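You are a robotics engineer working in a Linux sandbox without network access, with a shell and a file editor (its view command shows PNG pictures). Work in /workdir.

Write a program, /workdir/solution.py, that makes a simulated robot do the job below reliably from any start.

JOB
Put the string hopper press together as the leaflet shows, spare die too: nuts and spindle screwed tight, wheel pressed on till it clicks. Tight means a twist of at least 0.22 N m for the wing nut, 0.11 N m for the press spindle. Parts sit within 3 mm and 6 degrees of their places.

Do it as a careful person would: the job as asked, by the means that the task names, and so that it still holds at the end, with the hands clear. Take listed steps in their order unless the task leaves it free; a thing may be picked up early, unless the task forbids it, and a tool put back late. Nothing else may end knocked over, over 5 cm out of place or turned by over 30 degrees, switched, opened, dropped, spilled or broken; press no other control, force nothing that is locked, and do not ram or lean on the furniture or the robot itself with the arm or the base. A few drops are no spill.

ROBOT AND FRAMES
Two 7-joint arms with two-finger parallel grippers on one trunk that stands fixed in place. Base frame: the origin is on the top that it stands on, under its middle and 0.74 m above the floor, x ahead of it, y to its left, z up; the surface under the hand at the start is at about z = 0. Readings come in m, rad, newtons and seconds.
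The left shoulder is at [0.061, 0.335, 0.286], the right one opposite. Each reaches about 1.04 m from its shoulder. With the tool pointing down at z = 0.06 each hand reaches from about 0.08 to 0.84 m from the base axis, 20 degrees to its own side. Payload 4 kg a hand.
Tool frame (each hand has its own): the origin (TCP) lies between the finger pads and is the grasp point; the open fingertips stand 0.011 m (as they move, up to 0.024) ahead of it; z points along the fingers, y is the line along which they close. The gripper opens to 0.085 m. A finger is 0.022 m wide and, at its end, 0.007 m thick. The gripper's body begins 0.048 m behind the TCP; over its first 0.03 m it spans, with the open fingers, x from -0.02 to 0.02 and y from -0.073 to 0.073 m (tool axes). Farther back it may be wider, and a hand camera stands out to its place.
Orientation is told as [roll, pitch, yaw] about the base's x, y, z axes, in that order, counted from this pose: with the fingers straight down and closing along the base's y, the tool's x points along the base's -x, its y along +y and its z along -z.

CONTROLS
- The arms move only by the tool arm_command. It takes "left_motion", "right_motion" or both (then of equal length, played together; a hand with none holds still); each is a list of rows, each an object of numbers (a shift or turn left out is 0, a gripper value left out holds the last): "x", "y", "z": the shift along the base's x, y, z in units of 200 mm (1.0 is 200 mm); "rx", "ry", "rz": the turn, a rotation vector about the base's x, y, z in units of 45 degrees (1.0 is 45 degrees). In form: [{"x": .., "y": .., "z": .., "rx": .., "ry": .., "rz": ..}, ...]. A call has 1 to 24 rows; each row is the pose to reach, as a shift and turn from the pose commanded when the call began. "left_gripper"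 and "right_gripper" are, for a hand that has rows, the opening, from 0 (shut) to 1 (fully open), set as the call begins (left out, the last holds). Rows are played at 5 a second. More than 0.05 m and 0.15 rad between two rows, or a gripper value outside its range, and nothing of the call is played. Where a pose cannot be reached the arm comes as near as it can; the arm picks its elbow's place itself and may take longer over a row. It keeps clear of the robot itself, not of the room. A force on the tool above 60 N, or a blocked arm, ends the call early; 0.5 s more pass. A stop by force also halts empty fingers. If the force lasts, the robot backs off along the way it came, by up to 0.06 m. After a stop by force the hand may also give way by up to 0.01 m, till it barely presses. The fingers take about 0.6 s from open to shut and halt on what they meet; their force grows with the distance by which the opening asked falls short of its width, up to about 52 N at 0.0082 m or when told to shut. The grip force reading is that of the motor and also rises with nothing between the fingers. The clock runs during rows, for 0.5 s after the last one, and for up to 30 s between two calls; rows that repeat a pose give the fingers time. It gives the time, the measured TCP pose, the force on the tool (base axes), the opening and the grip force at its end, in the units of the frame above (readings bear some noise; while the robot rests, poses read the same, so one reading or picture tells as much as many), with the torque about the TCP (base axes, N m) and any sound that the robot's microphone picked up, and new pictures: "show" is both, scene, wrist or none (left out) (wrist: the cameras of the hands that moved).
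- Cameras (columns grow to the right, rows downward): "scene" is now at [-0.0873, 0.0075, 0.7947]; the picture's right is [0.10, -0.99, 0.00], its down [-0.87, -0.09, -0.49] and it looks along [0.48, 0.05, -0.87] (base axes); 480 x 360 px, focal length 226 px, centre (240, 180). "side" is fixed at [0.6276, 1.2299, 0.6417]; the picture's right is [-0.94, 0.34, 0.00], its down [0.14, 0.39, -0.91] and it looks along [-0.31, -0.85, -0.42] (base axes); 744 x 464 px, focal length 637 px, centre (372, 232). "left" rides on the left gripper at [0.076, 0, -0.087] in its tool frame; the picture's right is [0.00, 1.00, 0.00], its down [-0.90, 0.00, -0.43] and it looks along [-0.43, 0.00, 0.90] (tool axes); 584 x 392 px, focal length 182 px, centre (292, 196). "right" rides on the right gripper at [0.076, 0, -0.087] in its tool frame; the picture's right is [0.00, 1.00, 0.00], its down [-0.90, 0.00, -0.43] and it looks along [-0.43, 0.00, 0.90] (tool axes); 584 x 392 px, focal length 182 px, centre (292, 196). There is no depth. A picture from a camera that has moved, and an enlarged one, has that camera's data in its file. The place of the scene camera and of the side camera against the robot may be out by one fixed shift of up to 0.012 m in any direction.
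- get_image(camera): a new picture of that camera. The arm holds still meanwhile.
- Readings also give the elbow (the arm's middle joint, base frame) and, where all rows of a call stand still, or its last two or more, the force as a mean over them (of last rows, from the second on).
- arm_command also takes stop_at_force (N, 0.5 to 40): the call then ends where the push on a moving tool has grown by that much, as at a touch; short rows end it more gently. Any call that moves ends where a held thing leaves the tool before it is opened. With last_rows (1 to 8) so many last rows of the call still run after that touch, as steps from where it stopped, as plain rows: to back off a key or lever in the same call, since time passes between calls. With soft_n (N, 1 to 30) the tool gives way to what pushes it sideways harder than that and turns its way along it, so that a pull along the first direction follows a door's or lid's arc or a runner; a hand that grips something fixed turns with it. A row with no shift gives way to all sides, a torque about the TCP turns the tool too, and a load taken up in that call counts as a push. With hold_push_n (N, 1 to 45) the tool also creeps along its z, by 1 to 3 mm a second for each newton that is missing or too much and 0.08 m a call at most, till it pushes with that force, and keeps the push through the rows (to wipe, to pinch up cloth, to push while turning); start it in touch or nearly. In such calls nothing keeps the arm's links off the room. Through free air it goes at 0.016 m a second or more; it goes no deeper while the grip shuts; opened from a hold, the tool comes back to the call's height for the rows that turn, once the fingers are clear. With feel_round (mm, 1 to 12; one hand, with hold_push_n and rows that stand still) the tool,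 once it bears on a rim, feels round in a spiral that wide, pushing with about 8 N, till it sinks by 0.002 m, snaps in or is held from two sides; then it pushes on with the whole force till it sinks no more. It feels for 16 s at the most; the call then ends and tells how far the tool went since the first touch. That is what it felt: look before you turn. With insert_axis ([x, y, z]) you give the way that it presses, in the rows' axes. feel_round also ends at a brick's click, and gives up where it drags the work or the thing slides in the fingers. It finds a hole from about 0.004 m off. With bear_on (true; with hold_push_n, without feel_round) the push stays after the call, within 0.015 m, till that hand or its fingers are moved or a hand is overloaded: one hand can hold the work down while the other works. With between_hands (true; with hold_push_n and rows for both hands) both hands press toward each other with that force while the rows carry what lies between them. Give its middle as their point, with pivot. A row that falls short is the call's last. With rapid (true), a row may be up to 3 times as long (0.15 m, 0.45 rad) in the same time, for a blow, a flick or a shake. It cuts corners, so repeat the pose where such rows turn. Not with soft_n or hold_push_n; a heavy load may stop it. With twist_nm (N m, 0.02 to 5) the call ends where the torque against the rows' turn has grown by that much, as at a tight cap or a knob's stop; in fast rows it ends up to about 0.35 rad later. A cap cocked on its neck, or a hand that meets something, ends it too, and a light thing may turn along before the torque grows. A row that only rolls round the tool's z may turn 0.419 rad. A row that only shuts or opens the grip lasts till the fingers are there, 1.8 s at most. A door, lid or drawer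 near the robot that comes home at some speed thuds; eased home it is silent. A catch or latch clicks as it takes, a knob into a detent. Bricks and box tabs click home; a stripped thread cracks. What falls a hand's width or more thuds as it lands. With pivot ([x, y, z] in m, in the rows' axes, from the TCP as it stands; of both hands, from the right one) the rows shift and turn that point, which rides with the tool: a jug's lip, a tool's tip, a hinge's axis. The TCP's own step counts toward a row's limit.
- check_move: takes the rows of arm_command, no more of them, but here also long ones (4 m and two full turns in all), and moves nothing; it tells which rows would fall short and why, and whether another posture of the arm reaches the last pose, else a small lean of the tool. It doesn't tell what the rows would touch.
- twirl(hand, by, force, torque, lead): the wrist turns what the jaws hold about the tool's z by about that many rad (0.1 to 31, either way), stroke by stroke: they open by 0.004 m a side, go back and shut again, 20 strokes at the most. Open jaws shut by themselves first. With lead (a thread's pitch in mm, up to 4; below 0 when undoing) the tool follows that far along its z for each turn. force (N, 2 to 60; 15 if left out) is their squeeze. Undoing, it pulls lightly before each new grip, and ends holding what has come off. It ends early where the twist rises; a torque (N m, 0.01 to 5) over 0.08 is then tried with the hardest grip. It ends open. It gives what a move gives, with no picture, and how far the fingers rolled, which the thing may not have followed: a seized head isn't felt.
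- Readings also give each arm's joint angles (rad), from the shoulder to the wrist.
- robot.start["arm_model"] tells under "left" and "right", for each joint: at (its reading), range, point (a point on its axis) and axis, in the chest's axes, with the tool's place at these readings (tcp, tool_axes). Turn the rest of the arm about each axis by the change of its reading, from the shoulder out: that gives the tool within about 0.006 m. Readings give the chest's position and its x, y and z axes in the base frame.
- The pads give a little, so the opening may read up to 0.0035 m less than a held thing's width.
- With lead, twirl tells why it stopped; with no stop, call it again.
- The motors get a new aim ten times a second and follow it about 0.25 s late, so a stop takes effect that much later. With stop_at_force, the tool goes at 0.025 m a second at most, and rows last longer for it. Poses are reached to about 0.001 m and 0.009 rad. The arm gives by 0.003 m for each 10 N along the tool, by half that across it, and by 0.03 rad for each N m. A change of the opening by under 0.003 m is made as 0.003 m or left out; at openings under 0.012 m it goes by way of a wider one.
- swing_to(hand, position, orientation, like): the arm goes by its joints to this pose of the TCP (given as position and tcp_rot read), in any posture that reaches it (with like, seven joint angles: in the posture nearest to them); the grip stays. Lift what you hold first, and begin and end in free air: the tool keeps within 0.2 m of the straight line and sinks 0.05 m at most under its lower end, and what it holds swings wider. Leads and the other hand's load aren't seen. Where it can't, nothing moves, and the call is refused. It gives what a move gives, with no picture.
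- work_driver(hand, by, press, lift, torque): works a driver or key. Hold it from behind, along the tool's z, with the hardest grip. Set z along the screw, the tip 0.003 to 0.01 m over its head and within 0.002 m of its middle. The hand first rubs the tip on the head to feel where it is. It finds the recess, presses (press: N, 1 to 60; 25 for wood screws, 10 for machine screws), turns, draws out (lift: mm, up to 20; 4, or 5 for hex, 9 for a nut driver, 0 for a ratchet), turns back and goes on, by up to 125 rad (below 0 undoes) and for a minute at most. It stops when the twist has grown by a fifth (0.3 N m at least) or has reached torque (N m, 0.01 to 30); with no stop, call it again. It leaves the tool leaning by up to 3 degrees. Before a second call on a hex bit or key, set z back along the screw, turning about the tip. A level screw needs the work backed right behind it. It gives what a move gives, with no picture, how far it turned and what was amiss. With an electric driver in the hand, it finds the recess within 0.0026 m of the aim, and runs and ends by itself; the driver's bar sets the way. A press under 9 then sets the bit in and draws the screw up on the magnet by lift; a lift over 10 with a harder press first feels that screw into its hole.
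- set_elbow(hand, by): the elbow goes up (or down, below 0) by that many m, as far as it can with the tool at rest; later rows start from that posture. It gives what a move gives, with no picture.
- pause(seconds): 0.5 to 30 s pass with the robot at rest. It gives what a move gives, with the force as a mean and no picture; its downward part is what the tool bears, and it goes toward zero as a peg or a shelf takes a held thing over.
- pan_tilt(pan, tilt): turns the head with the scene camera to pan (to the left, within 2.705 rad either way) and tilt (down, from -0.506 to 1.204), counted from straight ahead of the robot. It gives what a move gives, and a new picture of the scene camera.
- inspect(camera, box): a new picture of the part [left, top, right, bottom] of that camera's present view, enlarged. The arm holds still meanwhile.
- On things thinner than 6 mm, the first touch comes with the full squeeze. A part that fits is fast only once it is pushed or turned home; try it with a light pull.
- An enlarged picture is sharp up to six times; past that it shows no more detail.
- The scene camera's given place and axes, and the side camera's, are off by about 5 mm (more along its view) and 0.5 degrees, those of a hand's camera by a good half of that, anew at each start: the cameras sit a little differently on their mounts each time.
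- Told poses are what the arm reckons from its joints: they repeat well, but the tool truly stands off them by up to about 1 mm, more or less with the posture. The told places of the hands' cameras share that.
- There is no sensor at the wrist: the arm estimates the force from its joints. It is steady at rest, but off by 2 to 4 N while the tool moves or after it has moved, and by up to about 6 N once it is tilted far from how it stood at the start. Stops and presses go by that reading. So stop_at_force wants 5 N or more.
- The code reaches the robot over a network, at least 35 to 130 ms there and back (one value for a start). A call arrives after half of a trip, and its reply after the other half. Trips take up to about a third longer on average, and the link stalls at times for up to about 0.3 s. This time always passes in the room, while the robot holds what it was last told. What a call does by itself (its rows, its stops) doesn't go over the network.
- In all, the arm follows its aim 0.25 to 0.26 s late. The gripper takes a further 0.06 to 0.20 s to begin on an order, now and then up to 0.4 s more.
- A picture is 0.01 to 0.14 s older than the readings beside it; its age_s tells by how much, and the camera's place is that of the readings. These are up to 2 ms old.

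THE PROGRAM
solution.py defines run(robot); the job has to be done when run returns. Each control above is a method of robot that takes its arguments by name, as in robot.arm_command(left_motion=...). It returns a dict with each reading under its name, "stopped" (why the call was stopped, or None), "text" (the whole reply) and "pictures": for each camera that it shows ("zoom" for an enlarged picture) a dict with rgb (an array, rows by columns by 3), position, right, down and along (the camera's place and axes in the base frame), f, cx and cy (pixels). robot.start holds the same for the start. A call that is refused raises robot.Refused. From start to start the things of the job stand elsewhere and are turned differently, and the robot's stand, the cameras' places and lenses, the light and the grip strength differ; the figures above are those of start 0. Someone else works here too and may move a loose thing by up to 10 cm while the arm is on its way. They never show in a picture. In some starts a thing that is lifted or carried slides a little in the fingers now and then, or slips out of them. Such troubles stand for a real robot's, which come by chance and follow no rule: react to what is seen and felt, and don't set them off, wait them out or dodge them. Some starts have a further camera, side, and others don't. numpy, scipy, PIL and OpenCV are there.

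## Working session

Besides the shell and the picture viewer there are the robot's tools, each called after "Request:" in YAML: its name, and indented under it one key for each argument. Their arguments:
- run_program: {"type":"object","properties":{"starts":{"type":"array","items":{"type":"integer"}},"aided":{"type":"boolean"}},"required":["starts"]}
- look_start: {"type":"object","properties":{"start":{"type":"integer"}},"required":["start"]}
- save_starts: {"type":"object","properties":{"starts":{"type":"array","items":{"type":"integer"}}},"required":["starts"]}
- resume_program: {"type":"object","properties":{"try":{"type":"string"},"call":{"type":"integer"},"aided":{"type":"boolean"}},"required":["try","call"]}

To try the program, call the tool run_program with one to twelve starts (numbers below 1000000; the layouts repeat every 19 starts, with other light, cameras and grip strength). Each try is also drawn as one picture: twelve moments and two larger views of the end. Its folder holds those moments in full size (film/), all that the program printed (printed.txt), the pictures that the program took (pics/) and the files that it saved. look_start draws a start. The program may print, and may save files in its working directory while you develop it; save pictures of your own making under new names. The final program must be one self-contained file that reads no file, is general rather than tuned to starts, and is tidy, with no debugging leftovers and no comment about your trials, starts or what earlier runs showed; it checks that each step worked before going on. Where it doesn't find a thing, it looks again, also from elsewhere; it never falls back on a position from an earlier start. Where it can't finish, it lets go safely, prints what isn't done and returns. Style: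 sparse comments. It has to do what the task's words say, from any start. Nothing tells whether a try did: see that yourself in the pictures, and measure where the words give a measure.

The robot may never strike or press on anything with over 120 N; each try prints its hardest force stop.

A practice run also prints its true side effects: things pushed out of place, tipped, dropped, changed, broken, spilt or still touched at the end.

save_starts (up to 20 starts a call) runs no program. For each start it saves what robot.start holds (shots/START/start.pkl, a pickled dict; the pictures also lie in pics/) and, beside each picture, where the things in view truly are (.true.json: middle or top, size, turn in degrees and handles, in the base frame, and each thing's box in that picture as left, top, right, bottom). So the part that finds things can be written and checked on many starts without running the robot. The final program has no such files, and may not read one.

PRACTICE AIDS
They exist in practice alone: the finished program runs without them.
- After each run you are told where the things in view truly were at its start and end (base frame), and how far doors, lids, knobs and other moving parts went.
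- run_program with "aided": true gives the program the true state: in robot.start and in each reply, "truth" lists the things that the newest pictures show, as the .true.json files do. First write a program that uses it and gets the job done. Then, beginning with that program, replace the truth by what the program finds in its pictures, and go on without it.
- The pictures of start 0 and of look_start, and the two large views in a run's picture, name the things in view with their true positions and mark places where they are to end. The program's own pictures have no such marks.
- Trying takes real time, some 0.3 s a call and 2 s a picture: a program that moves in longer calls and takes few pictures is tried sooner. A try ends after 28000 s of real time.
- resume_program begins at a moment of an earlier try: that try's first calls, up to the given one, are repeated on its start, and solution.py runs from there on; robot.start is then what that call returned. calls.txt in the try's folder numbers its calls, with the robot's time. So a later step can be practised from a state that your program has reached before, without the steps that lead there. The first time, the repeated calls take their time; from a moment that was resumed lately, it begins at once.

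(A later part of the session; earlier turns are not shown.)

```bash
cd /workdir; cat dev/src/40_vision.py dev/src/45_search.py
```

```text
# ------------------------------------------------------------------ vision

HUES = {"red": (-15, 10, 0.45), "copper": (8, 30, 0.42), "wood": (20, 44, 0.3), "brass": (31, 75, 0.38), "blue": (190, 230, 0.3)}


class View:
    """A picture from a hand's camera."""

    def __init__(self, picture, arm):
        self.arm, self.rgb = arm, np.ascontiguousarray(picture["rgb"])
        self.f, self.centre = picture["f"], np.array([picture["cx"], picture["cy"]]) - 0.5
        axes = np.array([picture["right"], picture["down"], picture["along"]]).T
        self.told = frame(picture["position"], turn(rotvec(axes)))
        self.robot = arm.robot_in_sight()

    @property
    def pose(self):
        return self.told @ self.arm.camera_error

    @cached_property
    def image(self):
        return cv2.GaussianBlur(self.rgb.astype(np.float32), (0, 0), 0.7)

    def project(self, points):
        local = carry(inverse(self.pose), points)
        return self.centre + self.f * local[..., :2] / np.maximum(local[..., 2:], 1e-3), local

    def contains(self, uv, border=3):
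        return ((uv > border) & (uv < np.array(self.rgb.shape[1::-1]) - 1 - border)).all(-1)

    def sees(self, points, things=()):
        eye = self.pose[:3, 3]
        seen = self.contains(self.project(points)[0])
        rays, offsets = unit(points - eye), self.robot[:, :3] - eye
        ahead = rays @ offsets.T
        covered = (offsets ** 2).sum(1) - ahead ** 2 < (self.robot[:, 3] + 1.2 * MM) ** 2
        seen &= ~(covered & (ahead > 0) & (ahead < norm(points - eye)[:, None] + 3 * MM)).any(1)
        for thing in things:
            if seen.any():
                seen[seen] = ~thing.blocks(points[seen], eye)
        return seen

    def outline(self, thing, others=(), spacing=4.0):
        """The thing's visible edges: points, their pixels, the pixels' normals and the normal shift per metre."""
        eye = self.pose[:3, 3]
        step = max(spacing * norm(thing.middle - eye) / self.f, 0.8 * MM)
        points, tangents = thing.shape.edges(carry(inverse(thing.pose), eye), step)
        points, tangents = carry(thing.pose, points), tangents @ thing.pose[:3, :3].T
        seen = self.sees(points, [thing, *others]) & (norm(np.cross(unit(points - eye), tangents)) > 0.25)
        points, tangents = points[seen], tangents[seen]
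        uv, local = self.project(points)
        ways = unit(self.project(points + 1e-4 * tangents)[0] - uv)
        normals = np.c_[-ways[:, 1], ways[:, 0]]
        slopes = np.c_[normals, -(normals * local[:, :2]).sum(1) / local[:, 2]] * self.f / local[:, 2:]
        return points, uv, normals, slopes @ self.pose[:3, :3].T

    def crossings(self, uv, normals, half):
        """Strength (0 to 1) and offset of the edges that cross each normal within half pixels."""
        across, aside = np.arange(-half - 2, half + 3), np.arange(-2, 3)
        at = (uv[:, None, None] + across[:, None, None] * normals[:, None, None]
              + aside[:, None] * (normals[:, ::-1] * [1, -1])[:, None, None]).astype(np.float32)
        colours = cv2.remap(self.image, at.reshape(len(uv), -1, 2), None, cv2.INTER_LINEAR, borderMode=cv2.BORDER_REPLICATE)
        colours = colours.reshape(len(uv), len(across), len(aside), 3)
        steps = colours[:, 2:] - colours[:, :-2]
        slope = norm(steps.mean(2))
        ragged = norm(steps.std(2))[:, 1:-1]
        before, peak, after = slope[:, :-2], slope[:, 1:-1], slope[:, 2:]
        floor = self.grain + 0.03 * colours[:, 2:-2].mean((2, 3)) + 1.5 * ragged
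        strength = np.where((peak > before) & (peak >= after), peak ** 2 / (peak ** 2 + floor ** 2), 0)
        return strength, across[2:-2] + 0.5 * (after - before) / np.maximum(2 * peak - before - after, 1e-6) * (strength > 0)

    @cached_property
    def grain(self):
        return 2.0 + 2.5 * np.median(norm(self.image[::4, 2::4] - self.image[::4, :-2:4]))

    def onto(self, uv, height):
        """Where the pixels' rays meet the level plane at that height."""
        rays = np.c_[(uv - self.centre) / self.f, np.ones(len(uv))] @ self.pose[:3, :3].T
        return self.pose[:3, 3] + rays * (height - self.pose[2, 3]) / np.minimum(rays[:, 2:], -1e-3)

    def brush(self, width):
        """A square of pixels that is about so wide on the table."""
        distance = norm(self.onto(np.array([self.rgb.shape[1::-1]]) / 2, 0.02)[0] - self.pose[:3, 3])
        return np.ones((2 * int(np.clip(width * self.f / distance / 2, 1, 15)) + 1,) * 2, np.uint8)

    @cached_property
    def gradient(self):
        """Edge strength (0 to 1) and the direction across the edge at each pixel."""
        gx, gy = (cv2.Sobel(self.image, cv2.CV_32F, i, 1 - i) / 4 for i in (1, 0))
        a, b = (cv2.GaussianBlur(g.sum(2), (0, 0), 1) for g in (gx * gx - gy * gy, 2 * gx * gy))
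        power = np.hypot(a, b)
        return power / (power + (self.grain + 0.04 * self.image.mean(2)) ** 2), np.arctan2(b, a) / 2

    @cached_property
    def edge_maps(self):
        """Edge strength in each of twelve directions, widened a little."""
        strength, angle = self.gradient
        maps = [cv2.dilate(strength * np.cos(angle - k * np.pi / 12) ** 16, self.brush(3 * MM)) for k in range(12)]
        return np.pad(np.array(maps, np.float32)[:, 1:-1, 1:-1], ((0, 0), (1, 1), (1, 1)))

    @cached_property
    def colours(self):
        hue, saturation, _ = cv2.split(cv2.cvtColor(self.image / 255, cv2.COLOR_RGB2HSV))
        return {name: ((hue - lo) % 360 < hi - lo) & (saturation > least) for name, (lo, hi, least) in HUES.items()}

    def silhouette(self, points):
        mask = np.zeros(self.rgb.shape[:2], np.uint8)
        uv, local = self.project(points)
        if (local[:, 2] > 0.01).any():
            cv2.fillConvexPoly(mask, cv2.convexHull(np.round(uv[local[:, 2] > 0.01]).astype(np.int32)), 1)
        return mask

    def unexplained(self, things):
        """Pixels of edges that belong neither to the things nor to the robot."""
        known = np.zeros(self.rgb.shape[:2], np.uint8)
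        for thing in things:
            if thing.shape in (MAT, FIXTURES, STAND):
                u, v = np.round(self.outline(thing, spacing=3)[1]).astype(int).T
                known[v, u] = 1
            else:
                known |= self.silhouette(thing.points)
        strange = (self.gradient[0] > 0.55) & (cv2.dilate(known, self.brush(10 * MM)) == 0)
        strange[strange] = self.sees(self.onto(np.argwhere(strange)[:, ::-1], 0.02))
        return strange


@dataclass
class Fit:
    thing: Thing
    score: float = 0.0
    count: int = 0
    information: np.ndarray = None


def spread(shift, tilt, axes=np.eye(3)):
    """How far a pose may be off, in mm and degrees along the given axes."""
    return np.kron(np.eye(2), axes) * np.r_[np.broadcast_to(shift, 3) * MM, np.broadcast_to(tilt, 3) * DEG]


def fit(thing, views, freedom, others=(), reach=5 * MM, rounds=3):
    """Move the thing, within freedom, so that its edges fall on those in the views."""
    rng = np.random.default_rng(0)
    about, u, result = thing.middle, np.zeros(6), Fit(thing)
    for stage in range(rounds):
        now = Thing(thing.shape, twisted(thing.pose, freedom @ u, about))
        outlines = [(v, *o) for v in views for o in [v.outline(now, others)] if len(o[0]) > 3]
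        if not outlines:
            return Fit(now)
        slopes = np.concatenate([o[4] for o in outlines])
        scale = norm(slopes)
        half = int(np.clip(np.median(scale) * reach, 4, 70))
        strength, offset = map(np.concatenate, zip(*(v.crossings(uv, n, half) for v, _, uv, n, _ in outlines)))
        rates = np.c_[slopes, np.cross(np.concatenate([o[1] for o in outlines]) - now.middle, slopes)]
        J, fine = rates @ freedom, np.maximum(0.7, 0.15 * MM * scale)[:, None]
        width, starts = max(half / 7, 0.8), np.zeros((1, 6))
        if stage == 0:
            blurred = np.minimum(ndimage.gaussian_filter1d(strength, width, axis=1) * width * 2.5, 1)
            blurred = np.pad(blurred, ((0, 0), (1, 1)), constant_values=blurred.mean())
            tries = np.r_[starts, rng.uniform(-2, 2, (1200, 6)) * rng.uniform(0.3, 1, (1200, 1))]
            some = np.arange(0, len(J), 1 + len(J) // 300)
            cells = np.clip(np.round(tries @ J[some].T).astype(int) + half + 1, 0, 2 * half + 2)
            starts = np.r_[starts, tries[np.argsort(-blurred[some, cells].mean(1))[:7]]]
        keep = np.argsort(-strength, axis=1)[:, :8]
        strength, offset = np.take_along_axis(strength, keep, 1), np.take_along_axis(offset, keep, 1)
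        best = -np.inf
        for du in starts:
            for sigma in np.geomspace(1.2 * width, 0.5, 10):
                sigma = np.maximum(sigma, fine)
                weights = strength * np.exp(-0.5 * ((offset - (J @ du)[:, None]) / sigma) ** 2)
                total = weights.sum(1) + 1e-12
                trust = total / (total + 0.25) / (2 * sigma[:, 0]) ** 2
                du = np.linalg.solve(J.T @ (trust[:, None] * J) + np.eye(6),
                                     J.T @ (trust * (weights * offset).sum(1) / total) - u)
            score = (strength * np.exp(-0.5 * ((offset - (J @ du)[:, None]) / (1.3 * fine)) ** 2)).max(1).mean()
            merit = score - 0.002 * ((u + du) ** 2).sum()
            if merit > best:
                best, chosen = merit, (du, score, rates.T @ (trust[:, None] * rates))
        u, reach = u + chosen[0], min(reach, 1.2 * MM)
        result = Fit(Thing(thing.shape, twisted(thing.pose, freedom @ u, about)), chosen[1], len(J), chosen[2])
    return result


def calibrate(arm, stand, views):
    """Set where the arm's camera truly sits, from views of the stand with the hand turned; the stand's pose."""
    for reach, freedom in ((9 * MM, spread(4, 0.7)), (3 * MM, spread(1, 0.3))):
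        fits = [fit(stand, [v], freedom, reach=reach) for v in views]
        seen = [(v.told, inverse(v.pose) @ f.thing.pose, f) for v, f in zip(views, fits) if f.score > 0.25]
        if len(seen) < 2:
            raise Setback("the stand was not seen well enough to calibrate a camera")
        slop = spread(0.25, 0.04) ** 2
        weights = [np.linalg.inv(np.linalg.cholesky(np.linalg.inv(f.information + np.eye(6)) + slop)) for *_, f in seen]

        def unpack(x):
            return frame(x[:3], turn(x[3:6])), twisted(stand.pose, np.r_[x[6:8], 0, 0, 0, x[8]], stand.middle)

        def misses(x):
            error, pose = unpack(x)
            rows = [x[:3] / (5 * MM), x[3:6] / (0.5 * DEG)]
            for (told, relative, _), weight in zip(seen, weights):
                T = told @ error @ relative
                rows.append(weight @ np.r_[carry(T, STAND.middle) - carry(pose, STAND.middle), rotvec(T[:3, :3] @ pose[:3, :3].T)])
            return np.concatenate(rows)

        solution = least_squares(misses, np.zeros(9), x_scale=1e-3, loss="soft_l1", f_scale=2)
        arm.camera_error, pose = unpack(solution.x)
        stand = Thing(STAND, pose)
    return stand



# ---------------------------------------------------------- finding things

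FOUND, SURE = 0.24, 0.5
ROLLERS = (SHORT_SPACER, LONG_SPACER, BARREL, PISTON, SPINDLE, NUT)


def find_plate(shape, colour, views, height, keep=lambda points: points):
    """The rectangular thing whose top, at that height, is the largest patch of its colour."""
    cell, corner = 4 * MM, np.array([-0.1, -0.9])
    ground = np.zeros((250, 450), np.uint8)
    for view in views:
        points = keep(view.onto(np.argwhere(view.colours[colour])[::2, ::-1], height))
        cells = ((points[:, :2] - corner) / cell).astype(int)
        ground[tuple(cells[((cells >= 0) & (cells < ground.shape)).all(1)].T)] = 1
    ground = cv2.morphologyEx(cv2.morphologyEx(ground, cv2.MORPH_CLOSE, np.ones((3, 3))), cv2.MORPH_OPEN, np.ones((7, 7)))
    patches, count = ndimage.label(ground)
    if not count:
        raise Setback(f"the {shape.name} was not seen")
    sizes = np.bincount(patches.ravel())
    sizes[0] = 0
    chosen = sizes > (0.1 if shape is MAT else 0.99) * sizes.max()
    middle, _, angle = cv2.minAreaRect(np.argwhere(chosen[patches]).astype(np.float32))
    at = np.r_[corner + (np.array(middle) + 0.5) * cell, MAT_TOP]
    guesses = [Thing(shape, frame(at, turn((angle + quarter) * DEG * Z))) for quarter in (0, 90, 180, 270)]
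    guesses = [g for g in guesses if shape is not MAT or g.pose[0, 0] > 0.7]
    best = max((fit(g, views, spread((7, 7, 3), (0, 0, 2)), reach=0.02) for g in guesses), key=lambda f: f.score)
    if best.score < 0.2:
        raise Setback(f"the {shape.name} was not recognised")
    best.thing.pose[2, 3] = MAT_TOP
    return best.thing


def headroom(thing, supports):
    """How far the thing could sink before it lay on one of the supports or on the table."""
    supports = [t for t in supports if t.shape in (MAT, FIXTURES, STAND)]
    points = thing.points
    lowest = points[:, 2].min()
    points = points[points[:, 2] < lowest + 0.03]
    points = points[::1 + len(points) // 200]
    levels = np.arange(0.06, -0.0005, -0.001)
    balls = np.concatenate([points + (levels - lowest)[:, None, None] * Z, np.zeros((len(levels), len(points), 1))], -1)
    touching = gap_to(supports, balls, 0.002) < -0.3 * MM
    return lowest - (levels[touching].max() + 0.001 if touching.any() else 0)


def attitudes(shape, any_way):
    """Orientations in which the shape is likely to lie, or all."""
    def round_about(tilt, rolls):
        arc = np.pi if (shape.order == 2 and tilt == 0) or (shape.reversible and tilt == 90) else 2 * np.pi
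        n = max(1, int(arc * shape.radius * max(abs(np.sin(tilt * DEG)), shape.order == 2) / 0.006))
        return [turn(arc * i / n * Z) @ turn(tilt * DEG * X) @ turn(roll * DEG * Z) for i in range(n) for roll in rolls]

    rolls = {NUT: range(0, 180, 30), WHEEL: (0, 22)}.get(shape, (0,))
    if any_way:
        return [R for tilt in range(0, 91 if shape.reversible else 181, 15) for R in round_about(tilt, rolls)]
    if shape in ROLLERS:
        tilts = {BARREL: (0, 90, 180), SPINDLE: (90,)}.get(shape, (0, 90))
        return [R for tilt in tilts for R in round_about(tilt, (0,))]
    return [R for tilt in ((0,) if shape.order == 2 else (0, 18)) for R in round_about(tilt, rolls)]


def hunt(shape, spot, view, maps, supports, any_way):
    """Rough poses near the spot where the shape's edges match the view's edge maps, with their scores."""
    reach, guesses = 0.8 * shape.radius + 0.012, []
    steps = np.arange(-reach, reach, 0.003)
    shifts = np.stack(np.meshgrid(steps, steps), -1).reshape(-1, 2).astype(np.float32)
    shifts = shifts[norm(shifts) < reach]
    _, rows, columns = maps.shape
    for R in attitudes(shape, any_way):
        thing = Thing.about(shape, spot, R)
        thing.pose[2, 3] += MAT_TOP - thing.points[:, 2].min()
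        points, uv, normals, _ = view.outline(thing, spacing=6)
        if len(points) > 12:
            points, uv, normals = (a[::1 + len(points) // 80] for a in (points, uv, normals))
            ways = np.round(np.arctan2(normals[:, 1], normals[:, 0]) * 12 / np.pi).astype(np.int32) % 12
            slopes = (view.project(points + 0.01 * np.eye(3)[:2, None])[0] - uv).astype(np.float32) * 100
            u, v = (np.clip(shifts @ slopes[..., i] + (uv[:, i] + 0.5).astype(np.float32), 0, size - 1).astype(np.int32)
                    for i, size in enumerate((columns, rows)))
            scores = maps.take((ways * rows + v) * columns + u).mean(1)
            guesses.append((scores.max(), Thing(shape, shifted(thing.pose, np.r_[shifts[scores.argmax()], 0]))))
    distinct = []
    for score, thing in sorted(guesses, key=lambda g: -g[0]):
        if len(distinct) < 4 and all(angle_between(thing.axis, t.axis) > 16 * DEG for _, t in distinct):
            ray = thing.middle - view.pose[:3, 3]
            thing.pose[:3, 3] -= ray / ray[2] * headroom(thing, supports)
            distinct.append((score, thing))
    return distinct


def refine(thing, views, others, shift=3.0, tilt=6.0):
    """Fit a part that lies loose; where it rests square on a level support, it is held to that."""
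    twist = 10.0 if thing.shape.order else 0.0
    axes = thing.pose[:3, :3]
    freedom = spread((shift, shift, min(shift, 2.5)), 0)
    freedom[3:, 3:] = axes * np.array([tilt, tilt, twist / (5 if thing.shape.radius > 0.06 else 1)]) * DEG
    free = fit(thing, views, freedom, others, reach=(2 * shift + 2) * MM)
    axis = free.thing.axis
    standing = abs(axis[2]) > 0.7
    if not standing and not thing.shape.order:
        side = unit(np.cross(Z, axis))
        free.thing = Thing.about(thing.shape, free.thing.middle, np.c_[side, np.cross(axis, side), axis])
    square = np.sign(axis[2]) * Z if standing else unit(axis * [1, 1, 0])
    if angle_between(axis, square) < 25 * DEG:
        level = Thing.about(thing.shape, free.thing.middle, swing_between(axis, square) @ free.thing.pose[:3, :3])
        sink = headroom(level, others)
        level.pose[2, 3] -= sink
        freedom = spread((1, 1, 0.5), (0, 0, 2 * (not standing or thing.shape.order > 0)))
        freedom[3:, 3] = square * twist / 2 * DEG * (not standing)
        held = fit(level, views, freedom, others, reach=3 * MM, rounds=2)
        if abs(sink) < 8 * MM and held.score > free.score - 0.05:
            return held
    return free


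def colour_share(colour, points, views):
    masks = [(view, view.silhouette(points) > 0) for view in views]
    return sum(view.colours[colour][mask].sum() for view, mask in masks) / max(sum(mask.sum() for _, mask in masks), 1)


def has_its_colour(thing, views):
    shares = {colour: colour_share(colour, thing.points, views) for colour in ("red", "copper", "wood", "brass")}
    if thing.shape.colour in shares:
        return shares[thing.shape.colour] > 0.2
    return max(shares.values()) < 0.25 or shares["red"] > 0.25


def novelty(thing, views, strange, others):
    """The share of the thing's outline that lies on edges nothing else accounts for."""
    hits = [strange[v][tuple(np.round(v.outline(thing, others)[1][:, ::-1]).astype(int).T)] for v in views]
    return np.concatenate(hits).mean()


def overlap(a, b):
    return norm(a.middle - b.middle) < a.shape.radius + b.shape.radius and (
        min(a.distance(b.points).min(), b.distance(a.points).min()) < -2 * MM
        or norm(a.middle - b.middle) < 0.01)


def find_parts(wanted, views, known, within, any_way=False):
    """Fits, best first, of the wanted shapes to what the views show beside the known things."""
    wanted, finds, tried = list(wanted), [], []
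    strange = {v: v.unexplained(known) for v in views}
    while wanted and len(tried) < 40:
        clouds = {v: v.onto(np.argwhere(strange[v])[::3, ::-1], 0.02) for v in views}
        area = np.concatenate([3 * (norm(c - v.pose[:3, 3]) / v.f / MM) ** 2 for v, c in clouds.items()])
        points = np.concatenate(list(clouds.values()))
        keep = within(points) & np.all([norm(points - spot) > 0.022 for spot in tried], 0)
        points, area = points[keep], area[keep]
        near = cdist(points[::1 + len(points) // 400], points) < 0.025
        if not len(points) or (near @ area).max() < 150:
            break
        spot = points[near[(near @ area).argmax()]].mean(0)
        tried.append(spot)
        close = sorted((v for v in views if v.sees(spot[None])[0]), key=lambda v: norm(v.project(spot)[0] / v.rgb.shape[1::-1] - 0.5))
        if not close:
            continue
        patch = spot + 0.02 * np.array([heading(a) for a in range(6)])
        maps = close[0].edge_maps * (0.5 + 0.5 * cv2.dilate(np.float32(strange[close[0]]), close[0].brush(7 * MM)))
        shapes = [s for s in dict.fromkeys(wanted) if s.colour not in HUES or colour_share(s.colour, patch, close) > 0.04]
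        guesses = sorted((g for s in shapes for g in hunt(s, spot, close[0], maps, known, any_way)), key=lambda g: -g[0])
        guesses = [t for score, t in guesses if score > 0.35 and has_its_colour(t, close)]
        others = known + [f.thing for f in finds]
        fits = [refine(t, close, others) for t in guesses[:10]]
        fits = [f for f in fits if f.score > FOUND and f.count > 30 and abs(headroom(f.thing, known)) < 0.008 + 0.05 * any_way
                and has_its_colour(f.thing, close) and novelty(f.thing, close, strange, others) > 0.3
                and not any(overlap(f.thing, t) for t in others if t.shape in KIT or t.shape is SOCKET)]
        if fits:
            best = max(fits, key=lambda f: (f.score - 0.12) * sum((strange[v] * v.silhouette(f.thing.points)).sum() for v in close))
            finds.append(best)
            tried.pop()
            strange = {v: strange[v] & v.unexplained([best.thing]) for v in views}
            if best.score > SURE:
                wanted.remove(best.thing.shape)
    return sorted(finds, key=lambda f: -f.score)
```

```bash
cd /workdir; cat dev/src/50_grips.py dev/src/60_cell.py; cat dev/off.py dev/aid.py dev/t3.py dev/collect3.py; cat /tmp/dbg.py
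```

```text
# ------------------------------------------------------------------- grips

STANDOFF = 0.06
LIFT = 0.06
HOVER = 0.015


@dataclass
class Grip:
    """The tool's pose in a part's frame, and the part's width there."""
    pose: np.ndarray
    width: float
    cost: float
    axial: bool


@dataclass
class Place:
    """Where a part is to end. It is free rise above that, and may be let go from slack above it."""
    pose: np.ndarray
    rise: float = 0.0
    slack: float = 0.0
    axial: bool = False
    sweep: float = 0.0


@dataclass
class Plan:
    cost: float
    arm: Arm
    grip: Grip
    opening: float
    pick: np.ndarray
    posture: np.ndarray


def pinches(centre, width, depths, tilts=(0,), azimuth=0, lean=0, cost=0.0, axial=True):
    """Grips whose fingertips reach past centre by each depth; a positive tilt has the camera on top."""
    for tilt in tilts:
        R = turn(azimuth * DEG * Z) @ turn(lean * DEG * X) @ DOWN @ turn(tilt * DEG * Y)
        for rank, depth in enumerate(depths):
            pose = frame(np.array(centre) * MM - (fingertip(width * MM) - depth * MM) * R[:, 2], R)
            yield Grip(pose, width * MM, cost + 0.25 * rank + abs(tilt) * (0.006 if tilt > 0 else 0.014), axial and tilt == 0)


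TILTS = range(-70, 91, 10)
DIE_GRIPS = [*pinches((0, 0, 15), 59, (7, 4), range(-30, 31, 15))]
GRIPS = {
    DISH: [g for side in (1, -1) for lean, cost in ((54, 0), (48, 0.3), (42, 0.8))
           for g in pinches((0, 44 * side, 14.2), 2, (5, 3), (0, -20, 20), lean=-lean * side, cost=cost)],
    STAR_DIE: DIE_GRIPS,
    NOODLE_DIE: DIE_GRIPS,
    SHORT_SPACER: [*pinches((0, 0, 27), 22, (8, 4), TILTS), *pinches((0, 0, 20), 22, (8, 4), TILTS, cost=0.1)],
    LONG_SPACER: [*pinches((0, 0, 62), 22, (10, 5), TILTS), *pinches((0, 0, 45), 22, (8, 4), TILTS, cost=0.1)],
    BRACKET: [g for a in (45, -45, 38, -38, 52, -52) for g in pinches((0, 0, 6), 72, (8, 6), (0, 15), azimuth=a)],
    BARREL: [*pinches((0, 0, 46), 50.7, (12, 7), TILTS), *pinches((0, 0, 36), 50.7, (10, 6), TILTS, cost=0.1)],
    PISTON: [*pinches((0, 0, 43), 50.8, (9, 5.5), TILTS)],
    BRIDGE: [*pinches((0, 0, 8), 29.8, (9, 6), (0, 15, 30, -15))],
    NUT: [*pinches((0, 0, 6), 17.8, (4.5,)),
          *pinches((0, 0, 16), 41.6, (5, 2), range(-60, 61, 5), azimuth=90, cost=0.2, axial=False)],
    SPINDLE: [*pinches((0, 0, 44), 29.8, (8, 5), TILTS)],
    WHEEL: [g for a in (0, 22.5) for g in pinches((0, 0, 7), 56, (5.5, 3), range(-30, 31, 15), azimuth=a)]}


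def backed(T, distance):
    return shifted(T, -distance * T[..., :3, 2])


def clearance(things, poses, opening):
    return gap_to(things, carry_balls(poses, wary_hand(opening)), 0.008)


def crowding(gap):
    return np.where(gap > 0, 60 * (0.008 - gap), np.inf)


def pick_strokes(part, grip, opening, others):
    """The ways to take the part with this grip: tool poses from standoff to lifted, and their costs."""
    T = part.pose @ part.shape.alike() @ grip.pose
    T = T[(T[:, 2, 2] < 0.05) & (np.abs(T[:, 2, 1]) < abs(grip.pose[2, 1]) + 0.45)]
    cost = 2 * np.abs(np.abs(T[:, 2, 1]) - abs(grip.pose[2, 1]))
    for way, gape in ((lambda T: [T], grip.width), (lambda T: [backed(T, d) for d in (0, 0.015, 0.035, STANDOFF)], opening),
                      (lambda T: [shifted(T, h * Z) for h in (0.02, 0.04, LIFT)], grip.width)):
        if len(T):
            cost = cost + crowding(clearance(others, np.array(way(T)), gape).min(0)) / 2
            T, cost = T[np.isfinite(cost)], cost[np.isfinite(cost)]
    return np.stack([backed(T, STANDOFF), T, shifted(T, LIFT * Z)], 1), cost


def release_opening(width):
    return min(width + 0.009, FULL_OPENING)


def place_strokes(shape, pose, width, place, others):
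    """The ways to set a part down with the tool at pose in its frame: hover, end and retreat, and their costs."""
    seats = place.pose @ shape.alike()[:shape.order or 24] @ pose
    strokes, costs, top = [], [], place.rise + HOVER
    for early in np.unique([0, place.slack / 2, place.slack]):
        T, cost = shifted(seats, early * Z), np.full(len(seats), 0.6 * early / max(place.slack, MM))
        for way, gape in ((lambda T: [backed(T, d) for d in (0, 0.015, 0.035, STANDOFF)], release_opening(width)),
                          (lambda T: [shifted(T, h * Z) for h in np.arange(0, top - early + 0.012, 0.012)], width)):
            fine = np.isfinite(cost)
            if fine.any():
                cost[fine] += crowding(clearance(others, np.array(way(T[fine])), gape).min(0)) / 2
        fine = np.isfinite(cost)
        strokes.append(np.stack([shifted(seats, top * Z), T, backed(T, STANDOFF)], 1)[fine])
        costs.append(cost[fine])
        seats = seats[~fine]
    return np.concatenate(strokes), np.concatenate(costs)


def best_stroke(arm, strokes, costs, start, sweep=0.0):
    """The cheapest stroke that the arm can follow: its cost, poses and first posture, or None."""
    if len(strokes):
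        total = costs + arm.rate(strokes, start, sweep)[0]
        for i in np.argsort(total)[:6]:
            posture = arm.posture(strokes[i], start, sweep) if np.isfinite(total[i]) else None
            if posture is not None:
                return total[i], strokes[i], posture
    return None


def plan_move(arms, part, place, others):
    """The best arm and grip to take the part and set it in place without a change of grip, or None."""
    options = []
    for grip in GRIPS[part.shape]:
        if place.axial and not grip.axial:
            continue
        for spare in (0.018, 0.009):
            opening = min(grip.width + spare, FULL_OPENING)
            picks, pick_costs = pick_strokes(part, grip, opening, others)
            if len(picks):
                break
        else:
            continue
        puts, put_costs = place_strokes(part.shape, grip.pose, grip.width, place, others)
        for arm in arms if len(puts) else ():
            cost = (grip.cost + 0.3 * (spare < 0.01) + (pick_costs + arm.rate(picks, arm.joints)[0]).min()
                    + (put_costs + arm.rate(puts, None, place.sweep)[0]).min())
            if np.isfinite(cost):
                options.append((cost, arm, grip, opening, picks, pick_costs, puts, put_costs))
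    plans = []
    for _, arm, grip, opening, picks, pick_costs, puts, put_costs in sorted(options, key=lambda o: o[0])[:30]:
        pick = best_stroke(arm, picks, pick_costs, arm.joints)
        put = pick and best_stroke(arm, puts, put_costs, pick[2], place.sweep)
        if put:
            plans.append(Plan(grip.cost + pick[0] + put[0], arm, grip, opening, pick[1][1], pick[2]))
            if len(plans) == 5:
                break
    return min(plans, key=lambda p: p.cost, default=None)


# ---------------------------------------------------------------- the cell

def gaze(eye, yaw, lean=15 * DEG):
    """The tool pose that has the camera at eye, looking about straight down."""
    R = turn(yaw * Z) @ turn(lean * Y) @ DOWN
    return frame(np.array(eye) - R @ CAMERA_AT, R)


class Cell:
    """The robot and what it knows of the things round it."""

    def __init__(self, robot):
        self.robot, self.readings = robot, robot.start
        self.arms = [Arm(self, hand) for hand in HANDS]
        self.busy = set(self.arms)
        self.scenery = [Thing(Shape("unexplored", [block(130, 750, -800, 800, 0, 200), block(690, 750, -800, 800, 0, 900)]), np.eye(4))]
        self.mat = self.socket = self.stand = None
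        self.loose, self.fitted = [], []

    def call(self, control, **arguments):
        reply = getattr(self.robot, control)(**arguments)
        if "left_position" in reply:
            self.readings = reply
        return reply

    def obstacles(self, but=None):
        return [t for t in (*self.scenery, self.stand, *self.fitted, *self.loose) if t is not None and t is not but]

    def reach(self, arm, poses):
        """Swing the arm to the handiest of the tool poses; whether there was one."""
        poses = poses[gap_to(self.obstacles(), carry_balls(poses, hand_balls(arm.opening))) > 0.02]
        best = best_stroke(arm, poses[:, None], np.zeros(len(poses)), arm.joints)
        if best:
            self.swing(arm, best[2], best[1][0])
        return bool(best)

    def swing(self, arm, posture, pose):
        if arm.other in self.busy:
            self.park(arm.other)
        self.busy.add(arm)
        arm.swing(posture, pose)

    def park(self, arm):
        poses = np.array([frame((0.3, 0.62 * arm.side, 0.42), turn(a * Z) @ DOWN) for a in np.arange(12) * np.pi / 6])
        best = best_stroke(arm, poses[:, None], np.zeros(len(poses)), arm.joints)
        if not best:
            raise Setback(f"no place to park the {arm.name} arm")
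        arm.swing(best[2], best[1][0])
        self.busy.discard(arm)

    def overview(self, arm, x, y):
        """A picture from above of the strip of table across y, or None."""
        if not self.reach(arm, np.array([gaze((x, y, 0.47), yaw * DEG) for yaw in (90, -90)])):
            return None
        return arm.look(np.array([(x + dx, y + dy, 0) for dx in (-0.28, 0.28) for dy in (-0.17, 0.17)]), 0)

    def survey(self, x=0.33, y=0.0):
        left, right = self.arms
        stops = [(right, -0.43), (right, -0.25), (right, -0.07), (left, 0.47), (left, 0.29), (left, 0.11)]
        views = [self.overview(arm, x, y + across) for arm, across in stops]
        return [v for v in views if v]

    def turning_views(self, arm):
        """Pictures of the stand from above with the hand turned three ways."""
        over = self.stand.pose[:3, 3] + 0.25 * Z
        poses = np.array([frame(over, turn(a * Z) @ DOWN) for a in np.arange(24) * np.pi / 12])
        _, cost, q = arm.rate(poses[:, None], arm.joints)
        cost = np.where(np.abs(q[..., 6]) > 1.5, cost, np.inf)
        i, j = np.unravel_index(cost.argmin(), cost.shape)
        self.swing(arm, arm.links.follow(q[i, j][None], poses[i])[0][0], poses[i])
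        way = np.sign(arm.joints[6]) * arm.links.signs[6]
        views = [arm.look(self.stand.points, 0.015)]
        for rise in (0.07, -0.07):
            arm.check(arm.command(rows_for(np.zeros(3), 2 * way * Z, 6)))
            arm.check(arm.step(rise * Z))
            views.append(arm.look(self.stand.points, 0.015))
        return views
import pickle,time,glob,sys,json
for f in sorted(glob.glob('/workdir/dev/src/*.py')): exec(compile(open(f).read(),f,'exec'))
np.set_printoptions(precision=3,suppress=True,linewidth=170)
sys.path.insert(0,'/workdir/dev')
from meas import sheet,rect,loadpic
class FakeArm:
    def __init__(s,name): s.name=name; s.camera_error=np.eye(4)
    def robot_in_sight(s):
        hand=hand_balls(s.opening); out=[carry_balls(s.tool,hand[(hand[:,0]<0.03)&(hand[:,2]>-0.1)]),TRUNK,LINKS[0].column,LINKS[1].column]
        if s.q is not None and np.ndim(s.q)==2:
            k=s.name=='left'; T,l=LINKS[k].balls(np.array(s.q)[int(k)][None]); out+=[l[0],carry_balls(T[0],COARSE_HAND)]
        return np.concatenate(out)
START0=pickle.load(open('/workdir/shots/0/start.pkl','rb')); LINKS=[Linkage(START0,h) for h in HANDS]
def mkview(z,arms):
    a=arms[z['hand']]; a.tool=z['tool']; a.opening=z['opening']; a.q=z.get('q'); return View(z,a)
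def fake(): return {h:FakeArm(h) for h in HANDS}
def draw(v,things,others=(),sc=1,col=(0,255,0),crop=None):
    im=cv2.resize(v.rgb,None,fx=sc,fy=sc,interpolation=cv2.INTER_CUBIC)
    for t in things:
        for p in v.outline(t,[o for o in others if o is not t])[1]:
            x,y=np.round((p+.5)*sc-.5).astype(int); im[y,x]=col
            if sc>1: im[y:y+2,x:x+2]=col
    return im
def stand_truth(truth):
    t=[t for t in truth if t['name']=='press stand'][0]
    return Thing(STAND,frame([*t['centre'][:2],0.01],turn(t['yaw']*DEG*Z)))

import pickle, time
TRUE = {"press stand": STAND, "steel catch dish": DISH, "short spacer": SHORT_SPACER, "long spacer": LONG_SPACER,
        "barrel bracket": BRACKET, "brass noodle die": NOODLE_DIE, "copper star die": STAR_DIE, "brass barrel": BARREL,
        "wooden piston": PISTON, "top bridge": BRIDGE, "wing nut": NUT, "press spindle": SPINDLE, "black hand wheel": WHEEL}
def true_thing(t, flip=1):
    shape = TRUE[t["name"]]
    R = turn(t["yaw"] * DEG * Z)
    if t["tilt"] > 45: R = R @ turn(flip * 90 * DEG * X)
    return Thing(shape, frame(np.array(t["centre"]) - R @ shape.middle, R))
def true_mat(truth):
    b = [t for t in truth if t["name"] == "top bridge"][0]["centre"]
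    return frame((b[0] - 0.025, b[1] + 0.29, 0.01))
exec(open('dev/off.py').read()); exec(open('dev/aid.py').read())
STAT={}
for run in sys.argv[1:]:
    d=pickle.load(open(run+'/data.pkl','rb')); arms=fake(); t0=time.time()
    vs=[mkview(z,arms) for z in d['survey']]
    mat=find_plate(MAT,'blue',vs,MAT_TOP)
    stand=find_plate(STAND,'red',vs,.028,lambda p:p[carry(inverse(mat.pose),p)[:,0]<.18])
    print(run,'mat',(mat.pose-true_mat(d['truth']))[:2,3]*1e3,mat.pose[1,0]/DEG,'stand',(stand.pose-stand_truth(d['truth']).pose)[[0,1,0,1],[3,3,0,0]]*1e3,round(time.time()-t0,1))
    for h in HANDS: stand=calibrate(arms[h],stand,[mkview(z,arms) for z in d['calib'] if z['hand']==h]); 0 and print('   ',arms[h].camera_error[:3,3]*1e3,rotvec(arms[h].camera_error[:3,:3])/DEG,(stand.pose-stand_truth(d['truth']).pose)[[0,1,0,1],[3,3,0,0]]*1e3)
    mat=fit(mat,vs,spread((3,3,0),(0,0,.3)),[stand]).thing; M=mat.pose
    known=[mat,stand,Thing(FIXTURES,M),Thing(LEAFLET,M),Thing(SOCKET,M@frame(np.array(SOCKET_AT)*MM))]
    t0=time.time()
    finds=find_parts([s for s,n in KIT.items() for _ in range(n)],vs,known,lambda p:(np.abs(carry(inverse(M),p)[:,:2])<[.36,.7]).all(1))
    left=[t for t in d['truth'] if t['name']!='press stand']
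    for f in finds:
        c=[t for t in left if TRUE[t['name']] is f.thing.shape and norm(np.array(t['centre'])-f.thing.middle)<.02]
        tilt=angle_between(f.thing.axis,Z)/DEG
        if c:
            left.remove(c[0]); e=(f.thing.middle-c[0]['centre'])*1e3
            m=np.concatenate([cv2.cvtColor(v.image/255,cv2.COLOR_RGB2HSV)[v.silhouette(f.thing.points)>0] for v in vs]); STAT.setdefault(f.thing.shape.name,[]).append((f.score,*[colour_share(c,f.thing.points,vs) for c in ('red','copper','wood','brass')],*np.median(m,0)))
            if f.score<.42 or norm(e)>2.5 or abs(tilt-c[0]['tilt'])>3: print('    ',f.thing.shape.name,round(f.score,2),f.count,e.round(1),round(tilt),c[0]['tilt'])
        else: print('     FALSE',f.thing.shape.name,round(f.score,2),f.count,f.thing.middle,round(tilt))
    print('   missed',[(t['name'],t['centre']) for t in left],round(time.time()-t0,1))
    th=[f.thing for f in finds]
    sheet([draw(v,th+known[:3]+known[4:],th) for v in vs],2,'pics/a.png')
    ims=[]
    for v in vs:
        im=draw(v,th,th); im[v.unexplained(known+[t for t in th if t.shape in (BRACKET,BRIDGE)])&(im[...,1]<255)]=(255,0,255); ims.append(im)
    sheet(ims,2,'pics/b.png')
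for k,v in STAT.items(): print(k,np.min(v,0).round(2),np.max(v,0).round(2))

def dumpview(v):
    return dict(rgb=v.rgb, f=v.f, cx=v.centre[0] + .5, cy=v.centre[1] + .5, position=v.told[:3, 3], right=v.told[:3, 0], down=v.told[:3, 1],
                along=v.told[:3, 2], hand=v.arm.name, tool=v.tool_, opening=v.opening_, q=v.q_)
_init = View.__init__
def _i(self, picture, arm):
    _init(self, picture, arm); self.tool_, self.opening_, self.q_ = arm.tool, arm.opening, [a.joints for a in arm.cell.arms]
View.__init__ = _i
def run(robot):
    c = Cell(robot); truth = robot.start["truth"]
    out = dict(survey=[dumpview(v) for v in c.survey()], truth=truth, calib=[], start={k: v for k, v in robot.start.items() if k != "truth"})
    c.stand = true_thing([t for t in truth if t["name"] == "press stand"][0]); c.stand.pose[2, 3] = 0.01
    c.scenery = [Thing(ROOM, true_mat(truth))]
    for a in c.arms: out["calib"] += [dumpview(v) for v in c.turning_views(a)]
    pickle.dump(out, open("data.pkl", "wb"))
import sys
src=open('dev/t3.py').read()
pre='''
_s=open('/workdir/dev/src/45_search.py').read()
_s=_s.replace("        fits = [f for f in fits if f.score > FOUND","        if norm(spot[:2]-AT)<.05: print('spot',spot,len(close),[(f.thing.shape.name,round(f.score,2),f.count,round(headroom(f.thing,supports)*1e3),round(novelty(f.thing,close,strange,others),2),round(angle_between(f.thing.axis,Z)/DEG)) for f in fits]); sheet([draw(close[0],[f.thing],sc=3)[tuple(slice(max(0,int(3*c-150)),max(0,int(3*c-150))+300) for c in np.minimum(close[0].project(spot)[0],(534,342))[::-1])] for f in fits] or [close[0].rgb],5,'pics/d%s.png'%TAG)\\n        fits = [f for f in fits if f.score > FOUND")
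exec(_s)
'''
AT=eval(sys.argv.pop()); TAG=sys.argv.pop()
a,b=src.split('\n',1); exec(a); exec(pre); exec(b[:b.index('for k,v in STAT')])
```

View /workdir/start0/pics/000_side.png

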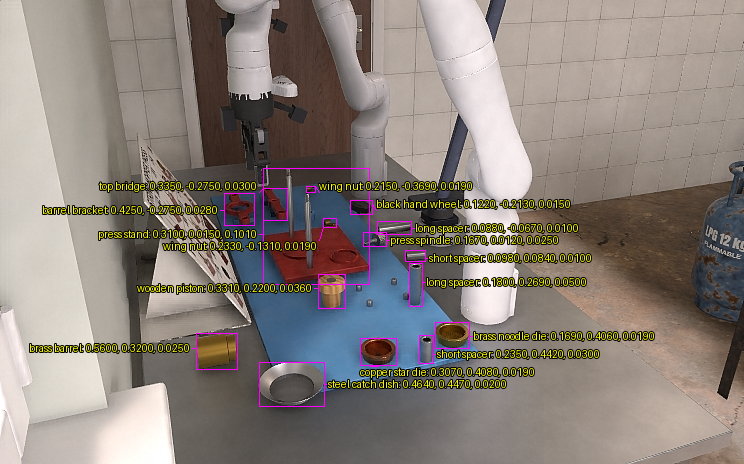

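```bash
cd /workdir; sed -i 's/strange\[strange\] = self.sees(self.onto(np.argwhere(strange)\[:, ::-1\], 0.02))/strange[strange] = self.sees(self.onto(np.argwhere(strange)[:, ::-1], -0.04))/' dev/src/40_vision.py; (timeout 280 python3 dev/t3.py runs/008* runs/009_start0 runs/009_start17 | grep -v '^[a-z].*\[' > /tmp/a.txt &  timeout 280 python3 dev/t3.py runs/009_start2* runs/009_start3* | grep -v '^[a-q,s-z].*\[' > /tmp/b.txt; wait); cat /tmp/a.txt /tmp/b.txt
```

```text
   missed [] 26.3
     press spindle 0.31 164 [ 1.5 -0.9 -0.4] 90 90
   missed [] 22.1
     short spacer 0.39 110 [ 0.9 -0.5  0.8] 90 90
     press spindle 0.35 170 [ 0.6 -0.3 -0. ] 90 90
   missed [] 28.3
     short spacer 0.72 50 [-1.8 -0.6 -0.4] 4 0
     long spacer 0.57 162 [-1.1 -2.2  0.3] 0 0
     short spacer 0.57 127 [-1.1 -2.3  0.1] 0 0
   missed [] 23.9
runs/009_start22 mat [ 1.162 -0.317] 0.08831947936976792 stand [-0.543  1.893  6.29   1.431] 1.4
     wing nut 0.49 116 [-0.8  0.6  0.5] 90 85
     press spindle 0.4 162 [ 3.5 -1.  10.1] 90 90
   missed [] 32.4
runs/009_start26 mat [-1.087  1.6  ] 0.030290561629913042 stand [-0.851  0.48  -1.524  4.392] 1.0
     press spindle 0.41 153 [ 0.1 -2.  -0. ] 90 90
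   missed [] 21.0
runs/009_start33 mat [-0.567  2.456] 0.11539812408014802 stand [-0.12   3.04   0.037  0.   ] 1.3
   missed [] 24.5
runs/009_start34 mat [-0.731  1.134] 0.1763834454223554 stand [-2.129 -0.386  1.226  0.001] 1.1
   missed [] 25.3
```

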